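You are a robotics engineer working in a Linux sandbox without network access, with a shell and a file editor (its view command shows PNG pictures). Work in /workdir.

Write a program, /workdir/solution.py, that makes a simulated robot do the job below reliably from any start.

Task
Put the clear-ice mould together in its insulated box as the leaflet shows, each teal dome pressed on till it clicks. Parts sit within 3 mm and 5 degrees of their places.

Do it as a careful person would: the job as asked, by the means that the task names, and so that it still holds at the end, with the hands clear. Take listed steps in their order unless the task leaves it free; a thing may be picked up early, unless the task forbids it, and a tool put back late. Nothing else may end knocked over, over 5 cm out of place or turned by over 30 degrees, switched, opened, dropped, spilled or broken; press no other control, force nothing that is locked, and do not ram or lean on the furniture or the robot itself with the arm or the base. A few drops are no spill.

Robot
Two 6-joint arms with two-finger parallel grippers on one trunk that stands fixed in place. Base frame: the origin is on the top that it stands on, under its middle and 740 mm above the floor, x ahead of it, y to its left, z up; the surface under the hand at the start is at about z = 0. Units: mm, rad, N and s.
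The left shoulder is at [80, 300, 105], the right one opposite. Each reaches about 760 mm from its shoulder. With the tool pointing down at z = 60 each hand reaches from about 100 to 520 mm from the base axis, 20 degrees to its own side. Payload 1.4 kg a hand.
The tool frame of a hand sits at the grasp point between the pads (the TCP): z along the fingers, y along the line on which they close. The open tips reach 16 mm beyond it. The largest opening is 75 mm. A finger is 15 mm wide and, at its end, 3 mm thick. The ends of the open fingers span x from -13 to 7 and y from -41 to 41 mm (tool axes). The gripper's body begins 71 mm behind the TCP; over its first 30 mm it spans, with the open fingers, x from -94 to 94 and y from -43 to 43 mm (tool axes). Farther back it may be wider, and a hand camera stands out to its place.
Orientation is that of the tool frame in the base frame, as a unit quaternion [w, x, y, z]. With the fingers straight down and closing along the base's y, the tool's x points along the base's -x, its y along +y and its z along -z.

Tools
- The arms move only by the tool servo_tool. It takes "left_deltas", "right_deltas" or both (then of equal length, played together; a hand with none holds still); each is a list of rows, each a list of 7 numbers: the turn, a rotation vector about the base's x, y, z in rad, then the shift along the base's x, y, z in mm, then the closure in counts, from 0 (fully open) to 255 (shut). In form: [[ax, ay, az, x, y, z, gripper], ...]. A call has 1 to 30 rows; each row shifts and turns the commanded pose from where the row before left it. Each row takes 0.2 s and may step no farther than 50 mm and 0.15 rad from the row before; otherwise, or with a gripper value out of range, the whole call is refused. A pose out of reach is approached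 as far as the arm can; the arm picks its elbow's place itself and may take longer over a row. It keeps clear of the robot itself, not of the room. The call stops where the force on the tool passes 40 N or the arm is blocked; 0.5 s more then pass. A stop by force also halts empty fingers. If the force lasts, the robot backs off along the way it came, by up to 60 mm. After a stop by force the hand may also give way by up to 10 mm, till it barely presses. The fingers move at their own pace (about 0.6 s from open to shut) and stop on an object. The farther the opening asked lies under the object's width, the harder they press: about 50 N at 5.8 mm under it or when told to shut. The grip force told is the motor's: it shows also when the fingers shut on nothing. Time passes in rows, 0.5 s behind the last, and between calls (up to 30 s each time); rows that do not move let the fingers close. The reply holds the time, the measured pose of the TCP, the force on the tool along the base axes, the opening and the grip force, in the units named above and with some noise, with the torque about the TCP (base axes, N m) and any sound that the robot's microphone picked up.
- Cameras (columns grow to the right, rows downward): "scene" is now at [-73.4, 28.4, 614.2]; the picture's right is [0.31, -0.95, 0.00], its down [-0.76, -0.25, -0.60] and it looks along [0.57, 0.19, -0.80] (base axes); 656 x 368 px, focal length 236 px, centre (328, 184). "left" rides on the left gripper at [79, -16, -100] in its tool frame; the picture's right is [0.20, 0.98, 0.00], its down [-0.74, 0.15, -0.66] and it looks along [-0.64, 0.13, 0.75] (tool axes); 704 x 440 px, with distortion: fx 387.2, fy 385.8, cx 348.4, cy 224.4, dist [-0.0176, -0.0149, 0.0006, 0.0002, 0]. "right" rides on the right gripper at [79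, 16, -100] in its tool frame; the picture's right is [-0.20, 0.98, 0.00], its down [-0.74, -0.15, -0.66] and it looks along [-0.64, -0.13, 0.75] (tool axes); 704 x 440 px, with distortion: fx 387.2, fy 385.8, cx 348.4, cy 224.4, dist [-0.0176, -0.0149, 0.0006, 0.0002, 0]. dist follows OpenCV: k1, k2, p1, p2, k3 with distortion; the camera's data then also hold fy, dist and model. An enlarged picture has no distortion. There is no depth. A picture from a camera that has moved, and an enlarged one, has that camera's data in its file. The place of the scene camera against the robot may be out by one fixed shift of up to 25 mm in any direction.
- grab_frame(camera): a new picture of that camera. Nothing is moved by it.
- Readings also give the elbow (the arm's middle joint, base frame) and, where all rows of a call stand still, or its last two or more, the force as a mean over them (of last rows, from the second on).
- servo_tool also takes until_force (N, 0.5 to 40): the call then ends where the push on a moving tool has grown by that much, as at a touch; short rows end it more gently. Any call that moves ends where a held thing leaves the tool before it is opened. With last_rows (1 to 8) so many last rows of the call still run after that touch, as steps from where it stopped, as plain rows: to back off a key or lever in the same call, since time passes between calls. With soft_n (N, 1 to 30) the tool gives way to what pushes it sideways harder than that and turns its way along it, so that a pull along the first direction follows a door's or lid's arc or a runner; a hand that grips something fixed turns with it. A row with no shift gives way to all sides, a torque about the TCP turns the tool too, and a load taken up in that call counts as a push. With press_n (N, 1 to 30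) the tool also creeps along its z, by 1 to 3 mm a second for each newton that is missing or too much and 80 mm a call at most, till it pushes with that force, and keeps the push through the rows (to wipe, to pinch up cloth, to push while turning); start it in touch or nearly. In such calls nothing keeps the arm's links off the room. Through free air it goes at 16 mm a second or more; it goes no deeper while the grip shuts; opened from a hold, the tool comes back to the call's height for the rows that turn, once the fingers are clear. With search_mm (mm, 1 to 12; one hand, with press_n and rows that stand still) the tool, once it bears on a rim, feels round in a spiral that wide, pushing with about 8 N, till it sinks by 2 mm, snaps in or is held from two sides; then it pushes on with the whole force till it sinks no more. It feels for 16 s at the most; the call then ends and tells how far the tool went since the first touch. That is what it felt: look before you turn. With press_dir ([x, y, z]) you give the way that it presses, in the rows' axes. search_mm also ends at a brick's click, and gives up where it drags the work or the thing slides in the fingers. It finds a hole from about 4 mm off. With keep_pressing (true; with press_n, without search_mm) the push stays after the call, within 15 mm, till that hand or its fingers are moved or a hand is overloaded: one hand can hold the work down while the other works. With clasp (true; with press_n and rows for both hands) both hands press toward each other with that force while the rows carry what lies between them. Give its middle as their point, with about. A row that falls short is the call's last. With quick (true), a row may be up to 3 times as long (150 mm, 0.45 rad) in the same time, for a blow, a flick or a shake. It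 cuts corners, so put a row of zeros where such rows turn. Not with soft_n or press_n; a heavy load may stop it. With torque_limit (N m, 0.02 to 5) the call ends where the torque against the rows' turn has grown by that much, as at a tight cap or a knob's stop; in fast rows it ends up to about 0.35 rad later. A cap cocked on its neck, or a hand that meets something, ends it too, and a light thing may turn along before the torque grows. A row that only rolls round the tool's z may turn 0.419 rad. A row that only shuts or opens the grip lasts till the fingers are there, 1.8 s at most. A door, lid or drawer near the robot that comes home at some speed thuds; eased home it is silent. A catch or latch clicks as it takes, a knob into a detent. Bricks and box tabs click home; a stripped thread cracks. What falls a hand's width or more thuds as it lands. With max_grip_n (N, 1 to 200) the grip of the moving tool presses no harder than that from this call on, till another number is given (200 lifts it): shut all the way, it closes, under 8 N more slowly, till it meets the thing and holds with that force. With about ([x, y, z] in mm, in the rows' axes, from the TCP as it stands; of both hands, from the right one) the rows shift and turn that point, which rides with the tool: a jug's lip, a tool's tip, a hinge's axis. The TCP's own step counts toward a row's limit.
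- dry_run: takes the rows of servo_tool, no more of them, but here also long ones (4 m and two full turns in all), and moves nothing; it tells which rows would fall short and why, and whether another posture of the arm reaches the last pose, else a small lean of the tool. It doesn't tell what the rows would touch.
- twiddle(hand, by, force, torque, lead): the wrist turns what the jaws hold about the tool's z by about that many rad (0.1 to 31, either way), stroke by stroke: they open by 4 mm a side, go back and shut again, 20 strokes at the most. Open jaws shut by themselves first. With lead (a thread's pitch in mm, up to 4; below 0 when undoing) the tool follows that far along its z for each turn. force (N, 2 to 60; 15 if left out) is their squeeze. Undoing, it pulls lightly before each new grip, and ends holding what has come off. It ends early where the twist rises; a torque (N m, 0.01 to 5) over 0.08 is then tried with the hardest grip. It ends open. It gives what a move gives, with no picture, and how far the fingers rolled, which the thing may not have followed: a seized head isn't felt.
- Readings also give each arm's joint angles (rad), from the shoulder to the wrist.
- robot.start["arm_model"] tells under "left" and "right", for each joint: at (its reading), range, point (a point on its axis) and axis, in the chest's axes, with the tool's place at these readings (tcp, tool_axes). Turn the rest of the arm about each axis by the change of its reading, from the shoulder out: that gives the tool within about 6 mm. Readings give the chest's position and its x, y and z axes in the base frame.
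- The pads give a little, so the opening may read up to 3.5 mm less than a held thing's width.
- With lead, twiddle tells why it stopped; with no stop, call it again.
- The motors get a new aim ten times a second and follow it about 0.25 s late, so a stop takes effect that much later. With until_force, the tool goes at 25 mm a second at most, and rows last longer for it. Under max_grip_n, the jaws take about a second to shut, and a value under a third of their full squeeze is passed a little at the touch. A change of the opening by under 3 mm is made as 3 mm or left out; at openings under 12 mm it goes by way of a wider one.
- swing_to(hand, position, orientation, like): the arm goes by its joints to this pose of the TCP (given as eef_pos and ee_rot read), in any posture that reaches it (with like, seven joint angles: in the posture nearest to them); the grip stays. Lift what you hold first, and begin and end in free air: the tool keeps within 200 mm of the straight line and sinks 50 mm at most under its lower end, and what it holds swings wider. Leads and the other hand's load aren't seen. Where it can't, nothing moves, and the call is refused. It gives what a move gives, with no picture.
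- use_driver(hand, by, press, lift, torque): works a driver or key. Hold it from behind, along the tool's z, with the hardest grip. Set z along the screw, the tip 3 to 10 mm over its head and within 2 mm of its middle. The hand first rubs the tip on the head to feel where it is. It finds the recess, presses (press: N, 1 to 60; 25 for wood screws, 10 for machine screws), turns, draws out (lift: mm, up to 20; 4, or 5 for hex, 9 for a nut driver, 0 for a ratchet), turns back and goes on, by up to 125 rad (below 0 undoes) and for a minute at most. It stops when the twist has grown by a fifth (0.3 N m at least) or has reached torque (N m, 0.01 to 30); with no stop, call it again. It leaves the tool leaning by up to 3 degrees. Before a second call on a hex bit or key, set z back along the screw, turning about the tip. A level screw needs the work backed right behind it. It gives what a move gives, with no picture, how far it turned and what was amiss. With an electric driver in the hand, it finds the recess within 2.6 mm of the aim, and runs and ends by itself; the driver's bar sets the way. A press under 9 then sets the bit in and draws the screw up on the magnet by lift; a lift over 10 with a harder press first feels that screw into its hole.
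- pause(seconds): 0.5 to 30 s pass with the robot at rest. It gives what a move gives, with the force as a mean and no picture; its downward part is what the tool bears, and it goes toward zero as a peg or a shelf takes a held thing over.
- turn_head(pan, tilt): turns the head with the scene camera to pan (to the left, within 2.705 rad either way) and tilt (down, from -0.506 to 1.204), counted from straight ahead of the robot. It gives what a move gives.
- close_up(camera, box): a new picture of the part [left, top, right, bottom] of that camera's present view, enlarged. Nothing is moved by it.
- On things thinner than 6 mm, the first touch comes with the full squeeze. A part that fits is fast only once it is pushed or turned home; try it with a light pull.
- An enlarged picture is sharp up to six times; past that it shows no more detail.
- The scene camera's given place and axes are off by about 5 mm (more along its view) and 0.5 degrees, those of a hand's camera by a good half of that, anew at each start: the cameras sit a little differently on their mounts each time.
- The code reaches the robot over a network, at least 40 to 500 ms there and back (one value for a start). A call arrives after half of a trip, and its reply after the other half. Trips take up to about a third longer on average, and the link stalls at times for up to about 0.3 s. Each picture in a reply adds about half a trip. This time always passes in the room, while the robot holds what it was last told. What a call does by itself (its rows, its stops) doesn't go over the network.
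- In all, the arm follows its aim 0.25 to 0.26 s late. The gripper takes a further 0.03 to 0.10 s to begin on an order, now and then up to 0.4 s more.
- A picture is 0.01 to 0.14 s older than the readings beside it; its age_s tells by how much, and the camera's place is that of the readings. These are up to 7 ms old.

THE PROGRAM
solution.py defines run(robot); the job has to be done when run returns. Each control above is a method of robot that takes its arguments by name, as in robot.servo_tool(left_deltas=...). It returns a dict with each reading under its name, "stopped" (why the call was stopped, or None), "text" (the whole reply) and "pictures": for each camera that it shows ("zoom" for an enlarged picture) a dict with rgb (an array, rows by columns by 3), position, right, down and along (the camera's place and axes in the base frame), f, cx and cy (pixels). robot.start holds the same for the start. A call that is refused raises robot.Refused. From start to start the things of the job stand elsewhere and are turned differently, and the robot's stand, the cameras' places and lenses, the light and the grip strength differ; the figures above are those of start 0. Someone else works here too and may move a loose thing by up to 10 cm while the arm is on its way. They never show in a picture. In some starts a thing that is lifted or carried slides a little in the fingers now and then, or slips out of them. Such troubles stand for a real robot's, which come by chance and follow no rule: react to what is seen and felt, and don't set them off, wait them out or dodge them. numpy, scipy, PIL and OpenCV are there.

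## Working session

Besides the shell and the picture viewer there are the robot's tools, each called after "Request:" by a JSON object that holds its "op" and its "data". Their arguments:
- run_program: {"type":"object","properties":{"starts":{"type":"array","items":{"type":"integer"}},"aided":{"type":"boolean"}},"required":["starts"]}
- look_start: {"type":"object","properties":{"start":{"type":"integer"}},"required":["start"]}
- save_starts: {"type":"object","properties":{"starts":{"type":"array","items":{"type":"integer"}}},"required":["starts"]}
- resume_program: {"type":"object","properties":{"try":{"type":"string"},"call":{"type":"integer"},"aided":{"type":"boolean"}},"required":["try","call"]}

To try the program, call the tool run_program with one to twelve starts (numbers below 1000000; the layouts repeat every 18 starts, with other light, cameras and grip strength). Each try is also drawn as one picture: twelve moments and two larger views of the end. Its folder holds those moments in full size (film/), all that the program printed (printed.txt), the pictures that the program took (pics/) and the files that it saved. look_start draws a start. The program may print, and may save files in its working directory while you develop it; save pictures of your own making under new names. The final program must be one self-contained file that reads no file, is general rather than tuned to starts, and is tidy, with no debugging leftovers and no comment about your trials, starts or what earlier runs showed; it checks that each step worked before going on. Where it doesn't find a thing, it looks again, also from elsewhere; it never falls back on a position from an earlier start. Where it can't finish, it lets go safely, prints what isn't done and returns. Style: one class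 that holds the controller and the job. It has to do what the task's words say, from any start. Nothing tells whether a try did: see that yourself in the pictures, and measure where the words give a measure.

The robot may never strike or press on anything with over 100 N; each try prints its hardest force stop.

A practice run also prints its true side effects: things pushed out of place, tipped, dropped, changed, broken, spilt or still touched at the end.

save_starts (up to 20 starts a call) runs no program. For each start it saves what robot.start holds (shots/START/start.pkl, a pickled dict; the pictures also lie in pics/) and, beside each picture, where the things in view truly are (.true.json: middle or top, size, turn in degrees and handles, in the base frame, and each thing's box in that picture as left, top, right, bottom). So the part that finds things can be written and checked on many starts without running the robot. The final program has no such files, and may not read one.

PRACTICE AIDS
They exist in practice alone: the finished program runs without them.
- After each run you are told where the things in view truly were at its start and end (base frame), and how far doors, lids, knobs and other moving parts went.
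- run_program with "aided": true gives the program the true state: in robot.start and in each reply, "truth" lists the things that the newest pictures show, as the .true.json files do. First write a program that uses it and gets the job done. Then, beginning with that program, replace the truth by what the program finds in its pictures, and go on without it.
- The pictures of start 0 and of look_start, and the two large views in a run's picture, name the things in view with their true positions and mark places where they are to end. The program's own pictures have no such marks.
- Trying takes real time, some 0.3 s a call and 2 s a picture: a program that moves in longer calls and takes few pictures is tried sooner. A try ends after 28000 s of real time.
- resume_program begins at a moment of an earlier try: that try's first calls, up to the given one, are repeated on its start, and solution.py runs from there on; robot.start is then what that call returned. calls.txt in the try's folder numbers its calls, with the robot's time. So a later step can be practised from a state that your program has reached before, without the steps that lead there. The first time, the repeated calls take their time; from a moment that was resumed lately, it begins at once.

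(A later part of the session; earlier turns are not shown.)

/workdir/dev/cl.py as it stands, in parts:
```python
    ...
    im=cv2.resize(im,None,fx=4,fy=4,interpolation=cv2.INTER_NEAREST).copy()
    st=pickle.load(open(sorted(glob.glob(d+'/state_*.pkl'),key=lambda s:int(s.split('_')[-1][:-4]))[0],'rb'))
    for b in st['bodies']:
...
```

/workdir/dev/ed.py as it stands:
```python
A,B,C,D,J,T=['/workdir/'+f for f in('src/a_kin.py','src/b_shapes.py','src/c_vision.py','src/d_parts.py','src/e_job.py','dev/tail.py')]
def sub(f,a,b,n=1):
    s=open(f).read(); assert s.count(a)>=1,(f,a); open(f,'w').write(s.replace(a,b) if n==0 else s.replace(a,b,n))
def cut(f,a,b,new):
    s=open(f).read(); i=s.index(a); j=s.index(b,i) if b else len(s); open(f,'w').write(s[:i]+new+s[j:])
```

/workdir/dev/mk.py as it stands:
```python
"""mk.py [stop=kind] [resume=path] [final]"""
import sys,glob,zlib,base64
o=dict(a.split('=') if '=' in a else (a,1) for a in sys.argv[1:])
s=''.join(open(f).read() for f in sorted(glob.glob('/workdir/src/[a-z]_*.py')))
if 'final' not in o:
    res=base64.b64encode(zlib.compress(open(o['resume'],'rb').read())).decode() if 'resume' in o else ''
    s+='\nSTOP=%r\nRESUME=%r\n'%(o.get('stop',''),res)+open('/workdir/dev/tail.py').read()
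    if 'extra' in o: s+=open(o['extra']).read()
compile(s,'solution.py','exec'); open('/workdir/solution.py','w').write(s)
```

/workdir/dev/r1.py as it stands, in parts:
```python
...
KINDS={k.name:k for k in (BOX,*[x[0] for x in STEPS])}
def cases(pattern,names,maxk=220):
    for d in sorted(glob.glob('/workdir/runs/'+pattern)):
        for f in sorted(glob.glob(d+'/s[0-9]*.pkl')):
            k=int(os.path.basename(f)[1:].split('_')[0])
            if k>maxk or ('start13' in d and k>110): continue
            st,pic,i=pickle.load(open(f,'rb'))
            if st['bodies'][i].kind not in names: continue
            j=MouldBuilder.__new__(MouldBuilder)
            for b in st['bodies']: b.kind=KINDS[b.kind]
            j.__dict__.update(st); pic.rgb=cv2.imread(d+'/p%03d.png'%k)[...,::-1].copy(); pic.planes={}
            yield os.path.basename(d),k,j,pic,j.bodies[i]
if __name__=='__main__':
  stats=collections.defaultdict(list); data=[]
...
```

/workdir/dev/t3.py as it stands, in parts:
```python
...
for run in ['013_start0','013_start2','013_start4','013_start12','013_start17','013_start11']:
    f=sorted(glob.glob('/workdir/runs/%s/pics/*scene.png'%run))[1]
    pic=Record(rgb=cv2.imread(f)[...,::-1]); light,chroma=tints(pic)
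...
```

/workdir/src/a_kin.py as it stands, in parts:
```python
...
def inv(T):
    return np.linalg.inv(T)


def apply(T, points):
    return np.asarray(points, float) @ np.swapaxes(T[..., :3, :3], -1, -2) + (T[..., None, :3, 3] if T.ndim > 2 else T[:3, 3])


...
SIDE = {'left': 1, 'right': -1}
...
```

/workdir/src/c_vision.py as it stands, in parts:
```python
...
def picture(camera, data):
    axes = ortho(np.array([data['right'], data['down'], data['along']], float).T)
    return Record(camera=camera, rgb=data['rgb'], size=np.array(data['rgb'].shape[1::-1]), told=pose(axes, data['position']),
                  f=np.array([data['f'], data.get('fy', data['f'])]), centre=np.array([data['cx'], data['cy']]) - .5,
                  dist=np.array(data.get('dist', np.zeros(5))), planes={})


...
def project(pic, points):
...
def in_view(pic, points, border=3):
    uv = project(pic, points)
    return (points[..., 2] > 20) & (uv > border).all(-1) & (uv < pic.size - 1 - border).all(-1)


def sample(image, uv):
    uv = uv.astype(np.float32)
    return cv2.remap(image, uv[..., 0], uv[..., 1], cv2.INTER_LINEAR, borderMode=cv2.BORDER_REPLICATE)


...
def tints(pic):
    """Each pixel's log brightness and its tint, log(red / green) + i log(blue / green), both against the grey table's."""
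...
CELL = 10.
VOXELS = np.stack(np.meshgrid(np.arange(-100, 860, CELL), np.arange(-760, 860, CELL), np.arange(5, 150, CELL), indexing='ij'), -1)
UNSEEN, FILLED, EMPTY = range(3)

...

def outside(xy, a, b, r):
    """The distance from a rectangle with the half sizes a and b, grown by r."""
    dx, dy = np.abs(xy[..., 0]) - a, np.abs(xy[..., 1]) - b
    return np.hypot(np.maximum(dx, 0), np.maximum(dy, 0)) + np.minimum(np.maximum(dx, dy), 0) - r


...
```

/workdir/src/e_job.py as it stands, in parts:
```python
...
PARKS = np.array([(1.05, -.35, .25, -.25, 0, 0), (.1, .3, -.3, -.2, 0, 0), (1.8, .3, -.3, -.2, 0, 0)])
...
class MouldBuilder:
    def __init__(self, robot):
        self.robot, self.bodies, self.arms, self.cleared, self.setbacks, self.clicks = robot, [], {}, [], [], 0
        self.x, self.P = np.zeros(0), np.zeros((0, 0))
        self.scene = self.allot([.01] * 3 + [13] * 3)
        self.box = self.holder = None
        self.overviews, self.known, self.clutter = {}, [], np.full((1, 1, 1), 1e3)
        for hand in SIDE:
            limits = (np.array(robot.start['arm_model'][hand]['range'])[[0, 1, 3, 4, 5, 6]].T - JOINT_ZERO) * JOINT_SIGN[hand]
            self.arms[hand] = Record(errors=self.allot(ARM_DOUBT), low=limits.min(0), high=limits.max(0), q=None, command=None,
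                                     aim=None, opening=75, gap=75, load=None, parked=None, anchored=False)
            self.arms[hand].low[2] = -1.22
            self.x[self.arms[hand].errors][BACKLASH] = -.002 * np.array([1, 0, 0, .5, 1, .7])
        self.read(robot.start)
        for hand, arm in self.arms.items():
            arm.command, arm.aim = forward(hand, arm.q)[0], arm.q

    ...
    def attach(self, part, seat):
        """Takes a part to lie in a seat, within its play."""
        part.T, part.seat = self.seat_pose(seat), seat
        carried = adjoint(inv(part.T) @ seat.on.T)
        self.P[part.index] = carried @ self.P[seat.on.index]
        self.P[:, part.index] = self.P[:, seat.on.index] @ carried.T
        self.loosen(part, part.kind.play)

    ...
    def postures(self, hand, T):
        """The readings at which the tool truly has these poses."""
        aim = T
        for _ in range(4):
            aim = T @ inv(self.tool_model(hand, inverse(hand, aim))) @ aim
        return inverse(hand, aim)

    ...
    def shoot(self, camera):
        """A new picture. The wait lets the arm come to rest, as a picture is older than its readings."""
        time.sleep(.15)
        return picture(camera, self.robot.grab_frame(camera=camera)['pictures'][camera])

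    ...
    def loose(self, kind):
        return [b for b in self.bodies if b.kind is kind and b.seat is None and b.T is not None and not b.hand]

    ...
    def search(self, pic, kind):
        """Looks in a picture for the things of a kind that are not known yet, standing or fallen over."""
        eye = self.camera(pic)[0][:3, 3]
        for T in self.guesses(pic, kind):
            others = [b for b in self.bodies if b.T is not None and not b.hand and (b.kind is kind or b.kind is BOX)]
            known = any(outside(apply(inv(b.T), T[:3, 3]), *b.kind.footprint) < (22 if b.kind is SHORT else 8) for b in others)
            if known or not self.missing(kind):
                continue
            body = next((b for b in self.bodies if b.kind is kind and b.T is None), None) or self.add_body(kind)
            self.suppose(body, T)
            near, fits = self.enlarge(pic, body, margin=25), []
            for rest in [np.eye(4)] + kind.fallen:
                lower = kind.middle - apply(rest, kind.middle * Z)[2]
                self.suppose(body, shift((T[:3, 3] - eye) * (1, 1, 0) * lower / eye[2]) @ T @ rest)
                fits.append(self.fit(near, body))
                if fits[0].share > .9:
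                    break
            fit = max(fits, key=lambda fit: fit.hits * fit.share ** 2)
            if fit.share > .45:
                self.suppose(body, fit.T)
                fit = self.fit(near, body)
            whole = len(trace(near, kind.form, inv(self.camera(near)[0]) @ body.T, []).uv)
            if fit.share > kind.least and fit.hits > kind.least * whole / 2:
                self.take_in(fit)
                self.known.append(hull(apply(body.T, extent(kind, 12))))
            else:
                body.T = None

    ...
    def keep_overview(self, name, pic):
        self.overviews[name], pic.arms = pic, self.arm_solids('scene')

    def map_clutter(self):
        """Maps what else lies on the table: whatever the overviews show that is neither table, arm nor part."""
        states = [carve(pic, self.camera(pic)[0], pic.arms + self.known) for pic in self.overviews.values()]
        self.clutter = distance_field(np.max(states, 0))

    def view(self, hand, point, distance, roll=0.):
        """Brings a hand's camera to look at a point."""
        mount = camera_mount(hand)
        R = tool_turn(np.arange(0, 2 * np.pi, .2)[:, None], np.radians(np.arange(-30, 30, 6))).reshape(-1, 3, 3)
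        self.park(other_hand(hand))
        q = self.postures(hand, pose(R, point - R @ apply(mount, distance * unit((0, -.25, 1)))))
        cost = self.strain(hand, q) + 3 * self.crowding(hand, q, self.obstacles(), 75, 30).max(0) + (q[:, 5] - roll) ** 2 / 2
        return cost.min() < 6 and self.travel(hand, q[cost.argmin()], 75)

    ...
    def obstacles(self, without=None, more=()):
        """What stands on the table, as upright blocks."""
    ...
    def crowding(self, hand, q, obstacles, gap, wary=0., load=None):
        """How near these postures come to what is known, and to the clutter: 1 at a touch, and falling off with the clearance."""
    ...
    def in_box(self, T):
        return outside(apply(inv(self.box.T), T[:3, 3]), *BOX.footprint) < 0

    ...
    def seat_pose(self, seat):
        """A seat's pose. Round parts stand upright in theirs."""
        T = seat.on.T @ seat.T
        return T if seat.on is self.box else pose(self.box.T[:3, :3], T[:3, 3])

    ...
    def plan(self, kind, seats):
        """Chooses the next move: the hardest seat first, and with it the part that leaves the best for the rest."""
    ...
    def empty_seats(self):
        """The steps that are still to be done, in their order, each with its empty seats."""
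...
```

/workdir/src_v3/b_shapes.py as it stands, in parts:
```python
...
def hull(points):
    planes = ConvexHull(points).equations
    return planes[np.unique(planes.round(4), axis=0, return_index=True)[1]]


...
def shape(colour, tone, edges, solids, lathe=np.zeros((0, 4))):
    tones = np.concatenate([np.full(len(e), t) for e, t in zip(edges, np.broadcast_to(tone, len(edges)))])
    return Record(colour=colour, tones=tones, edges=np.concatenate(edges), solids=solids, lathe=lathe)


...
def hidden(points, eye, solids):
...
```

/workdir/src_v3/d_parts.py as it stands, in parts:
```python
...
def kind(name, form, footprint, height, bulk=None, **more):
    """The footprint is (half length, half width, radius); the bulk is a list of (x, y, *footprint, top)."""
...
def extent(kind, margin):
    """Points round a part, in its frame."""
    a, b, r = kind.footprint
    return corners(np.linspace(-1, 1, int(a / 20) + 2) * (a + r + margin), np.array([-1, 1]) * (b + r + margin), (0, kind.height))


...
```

View /workdir/pics/m.png

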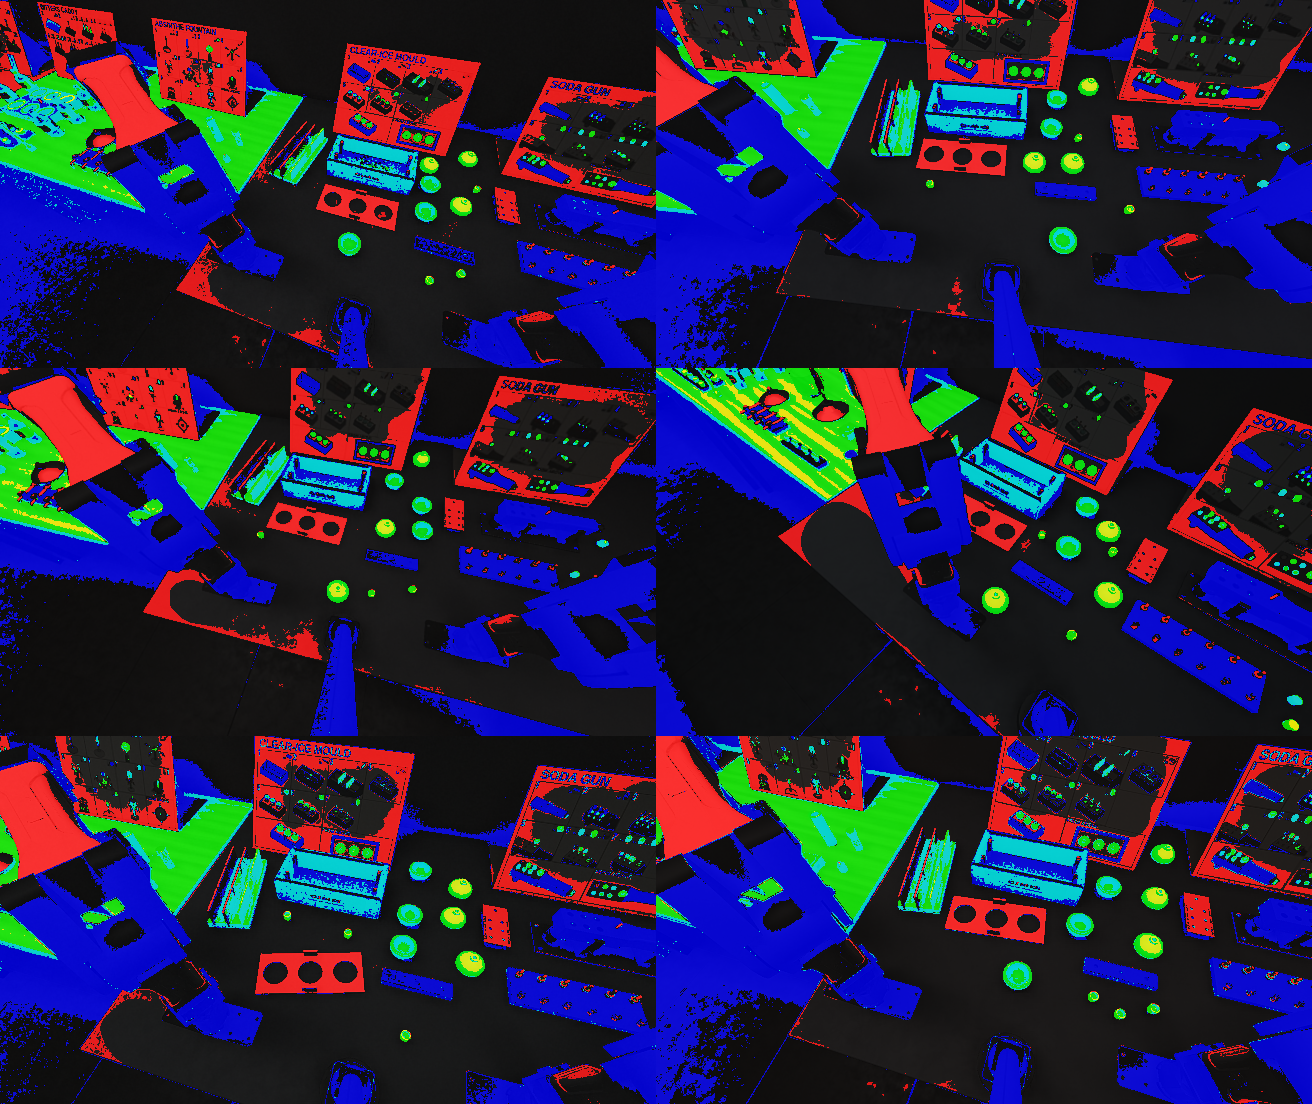

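```bash
cd /workdir/dev; cat > e4.py <<'E'
from ed import *
cut(C,"UNSEEN, FILLED, EMPTY","def outside(",'''

def not_table(pic):
    """Marks the pixels that are darker, paler or more coloured than the table round them."""
    light, chroma = tints(pic)
    grey = (np.abs(chroma) < .15) & (np.abs(light) < .45)
    around = cv2.medianBlur(np.uint8(200 * light * grey + 128), 71) / 200 - .64
    return cv2.dilate(np.float32((light < -.55) | (light > np.minimum(around + .18, .3)) | (np.abs(chroma) > .25)), np.ones((2, 2)))


def carve(views):
    """The voxels that may be filled. A view is a picture, the camera's pose and the solids that are known to hide things."""
    voxels = VOXELS.reshape(len(VOXELS), -1, 3)
    points = [apply(inv(camera), voxels) for _, camera, _ in views]
    seen = np.array([in_view(pic, p) for (pic, _, _), p in zip(views, points)])
    other = np.array([sample(not_table(pic), project(pic, p)) > .4 for (pic, _, _), p in zip(views, points)])
    doubtful = (seen & other).any(0)
    for shown, (_, camera, solids) in zip(seen, views):
        shown[doubtful] &= ~hidden(voxels[doubtful], camera[:3, 3], solids)
    return (seen.any(0) & (other | ~seen).all(0)).reshape(VOXELS.shape[:3])


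def distance_field(filled):
    """The distance from the things that stand in the filled voxels. From above a flat thing can't be told from a tall
    one that hides as much of the table, so they are taken to be about half as tall as they might be."""
    heights = np.cumprod(filled, 2).sum(2)
    heights = np.minimum(heights, .45 * ndimage.maximum_filter(heights, 9))
    solid = np.arange(30) + .5 < heights[..., None]
    solid[0, 0, 0] = True
    return CELL * (ndimage.distance_transform_edt(~solid) - ndimage.distance_transform_edt(solid) + solid - .5)


''')
cut(J,"        states = [carve(","    def view(self",'''        self.clutter = distance_field(carve([(pic, self.camera(pic)[0], pic.arms + self.known) for pic in self.overviews.values()]))

''')
sub(J,"extent(kind, 12))))","extent(kind, kind.blur + 6))))")
E
python3 e4.py; cat > cl2.py <<'E'
from r1 import *
def load(run,first=True):
    d='/workdir/runs/'+run; f=sorted(glob.glob(d+'/state_*.pkl'),key=lambda s:int(s.split('_')[-1][:-4]))[0]
    st=pickle.load(open(f,'rb')); n=int(run.split('start')[1]); start=pickle.load(open('/workdir/shots/%d/start.pkl'%n,'rb'))
    j=MouldBuilder(Record(start=start)); j.keep_overview('start',picture('scene',start['pictures']['scene']))
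    for b in st['bodies']: b.kind=KINDS[b.kind]
    st.pop('overviews',None); j.__dict__.update(st)
    f=sorted(glob.glob(d+'/pics/*scene.png'))[1]
    pic=Record(**{**j.overviews['start'].__dict__,'rgb':cv2.imread(f)[...,::-1].copy()})
    for h in SIDE: j.arms[h].q=PARKS[0]*(SIDE[h],1,1,1,1,1)
    j.keep_overview(0,pic)
    j.known=[hull(apply(b.T,extent(b.kind,b.kind.blur+6))) for b in j.bodies if b.T is not None]
    t=time.time(); j.map_clutter(); j.dt=time.time()-t
    return j
if __name__=='__main__':
  ims=[]
  for run in sys.argv[1:]:
    j=load(run); print(j.dt); h=(j.clutter<0).sum(2)*10
    im=cv2.applyColorMap(np.uint8(np.clip(h*3,0,255)),cv2.COLORMAP_TURBO)[::-1,::-1,::-1]
    im=cv2.resize(im,None,fx=4,fy=4,interpolation=cv2.INTER_NEAREST).copy()
    for b in j.bodies:
        if b.T is not None:
            u,v=int((860-b.T[1,3])*.4),int((860-b.T[0,3])*.4); cv2.putText(im,b.kind.name[0],(u-4,v+4),0,.45,(255,255,255),1)
    cv2.putText(im,run,(5,15),0,.5,(255,255,255),1); ims.append(im)
  cv2.imwrite('/workdir/pics/m.png',np.vstack([np.hstack(ims[i:i+2]) for i in range(0,len(ims),2)])[...,::-1])
E
python3 cl2.py 013_start9 013_start2 013_start0 013_start12 013_start17 013_start11
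```

```text
3.8262252807617188
4.109968423843384
4.637465953826904
3.2354073524475098
3.750485897064209
3.4770500659942627
```

View /workdir/pics/m.png

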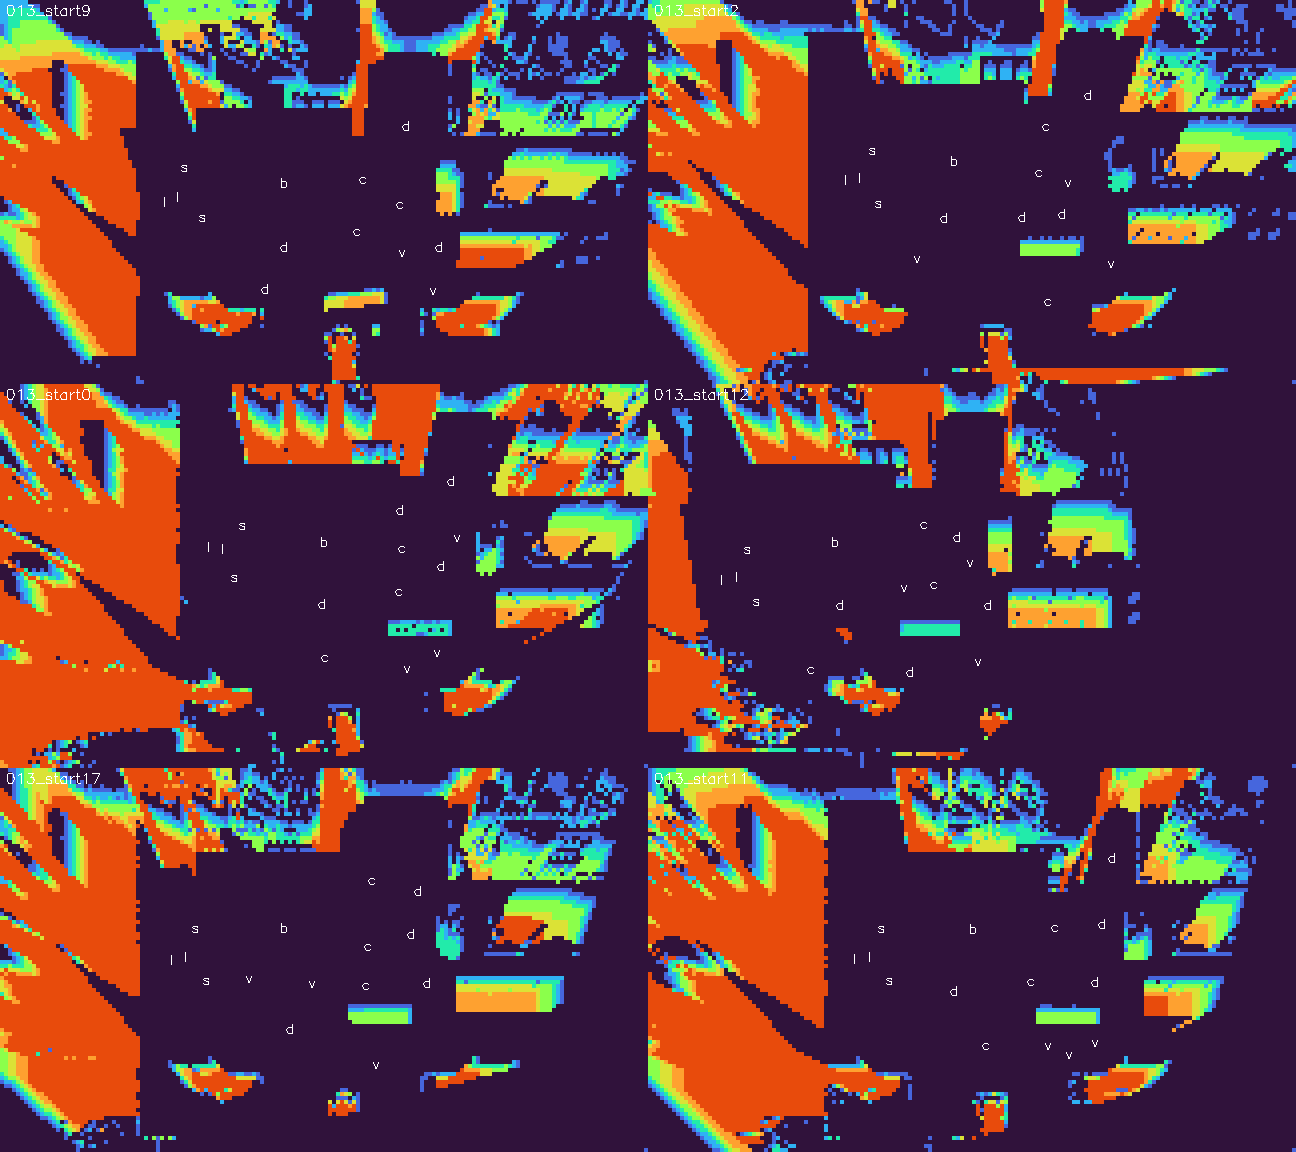

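```bash
cd /workdir/dev; cat > p2.py <<'E'
from cl2 import *
def simulate(j):
    out=[]
    for _ in range(22):
        if not j.empty_seats(): break
        kind,seats=j.empty_seats()[0]
        if not j.loose(kind): out.append('MISSING'); break
        try: m=j.plan(kind,seats)
        except RuntimeError as e: out.append('NOHAND '+kind.name); break
        tool=m.part.T@m.hold; q=j.postures(m.hand,tool[None]); c=j.crowding(m.hand,q,j.obstacles(m.part),kind.opening)[:,0]
        out.append('%s%s%.0f:%.1f%s%s'%(kind.name[0]+kind.name[1],m.hand[0],np.degrees(np.arccos(-tool[2,2])),m.cost,'[%.1f]'%c[1] if c[1]>.35 else '','' if m.seat.final else 'D'))
        if kind.holes or kind.round and not j.in_box(m.part.T): j.cleared+=[apply(m.part.T,(x,0,0))*(1,1,0) for x in kind.holes or [0]]
        m.part.T=j.seat_pose(m.seat)@m.turn
        if m.seat.final: j.attach(m.part,m.seat)
    return ' '.join(out)
if __name__=='__main__':
  for run in sys.argv[1:]:
    j=load(run); t=time.time(); print(run[4:],simulate(j),'%.0fs'%(time.time()-t),flush=True)
E
(python3 p2.py 013_start{0,1,2,4,6,7} > /tmp/a.txt &  python3 p2.py 013_start{9,11,12,13,15,17} > /tmp/b.txt; wait); cat /tmp/a.txt /tmp/b.txt
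```

```text
start0 lol30:1.6 lol18:1.1 shl33:0.7 shl30:0.4 del18:0.8 cur21:2.0 cul21:2.3 cul12:1.5 dor30:4.0 dor30:5.6 dol45:4.9 ver30:2.6 ver36:1.6 vel30:1.1 17s
start1 lol39:2.7 lol24:1.3 shl27:0.9 shl39:1.3 del27:1.0 cur24:2.1 cul30:2.9 cur15:2.0 dor24:3.1 dor18:2.2 dor33:5.8 ver30:0.7 ver39:3.2[0.4] ver30:3.5[0.5] 17s
start2 lol30:1.4 lol15:0.9 shl27:0.4 shl24:0.4 del15:0.8 cur24:2.1 cur33:3.0 cul24:2.5 dor30:5.2 dol18:2.3 dol24:2.7 ver33:2.6 vel24:0.8 vel36:1.6 18s
start4 lol24:1.9 lol15:1.1 shl27:0.4 shl30:0.8 del12:0.8 cur30:2.6 cul30:2.7 cul39:4.2 dor42:7.5 dol15:1.8 dol24:2.1 vel27:0.7 vel30:1.1 vel21:0.9 21s
start6 lol33:1.9 lol21:1.3 shl39:1.3 shl30:0.4 der21:2.5 cur24:2.1 cur33:3.2 cur18:6.1[0.6] dor24:3.1 dor18:2.2 dol18:1.7 vel30:0.7 ver27:1.4 vel30:0.8 17s
start7 lol21:1.6 lol12:1.2 shl21:0.5 shl6:7.2D shl21:0.4 del3:1.4 cur27:2.5 cul12:1.6 cul15:1.8 dor24:4.3 dol27:2.1 dol15:2.3 vel27:1.4 vel33:1.6 MISSING 16s
start9 lol15:0.9 lol6:0.9 shl21:0.4 shl21:0.4 del3:0.9 cur24:2.2 cul9:1.4 cul27:2.1 dor24:3.8 dol15:2.0 dol30:2.9 vel24:0.5 vel45:3.1 MISSING 18s
start11 lol30:1.6 lol18:1.1 shl30:0.7 shl27:0.4 del18:0.8 cur24:2.3 cul18:2.1 cul12:1.5 dor21:2.3 dor33:6.7[0.5] dol42:5.0 ver30:1.3 vel33:2.3 vel45:6.2[0.5] 18s
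start12 lol27:1.9 lol27:1.4 shl24:0.3 shl30:0.5 del3:2.6 cul21:2.0 cul9:1.4 cul6:1.8 dol21:2.0 dol21:2.5 dol9:3.3 vel24:0.8 vel21:0.7 vel21:0.8 18s
start13 lol36:2.5 lol21:1.3 shl30:0.7 shl27:0.4 del21:1.0 cur27:2.7 cur33:3.2 cul15:1.6 dor27:3.4 dor36:5.8 dol21:2.6 ver33:1.0 ver42:2.2 vel24:1.2 17s
start15 lol30:1.5 lol15:0.9 shl27:0.7 shl21:0.8 del15:0.8 cur27:2.2 cur36:3.0 cul21:2.5 dor27:3.4 dor39:6.8 dol42:5.1 vel30:0.6 vel24:0.8 vel33:1.4 17s
start17 lol24:1.3 lol9:0.9 shl24:0.5 shl24:0.3 del6:1.2 cur33:3.3 cul12:1.6 cul21:2.0 dor30:4.9 dol36:3.1 dol33:3.2 vel27:0.5 vel24:0.5 vel30:1.0 19s
```

```bash
cd /workdir; python3 dev/mk.py
```

```text
(no output)
```

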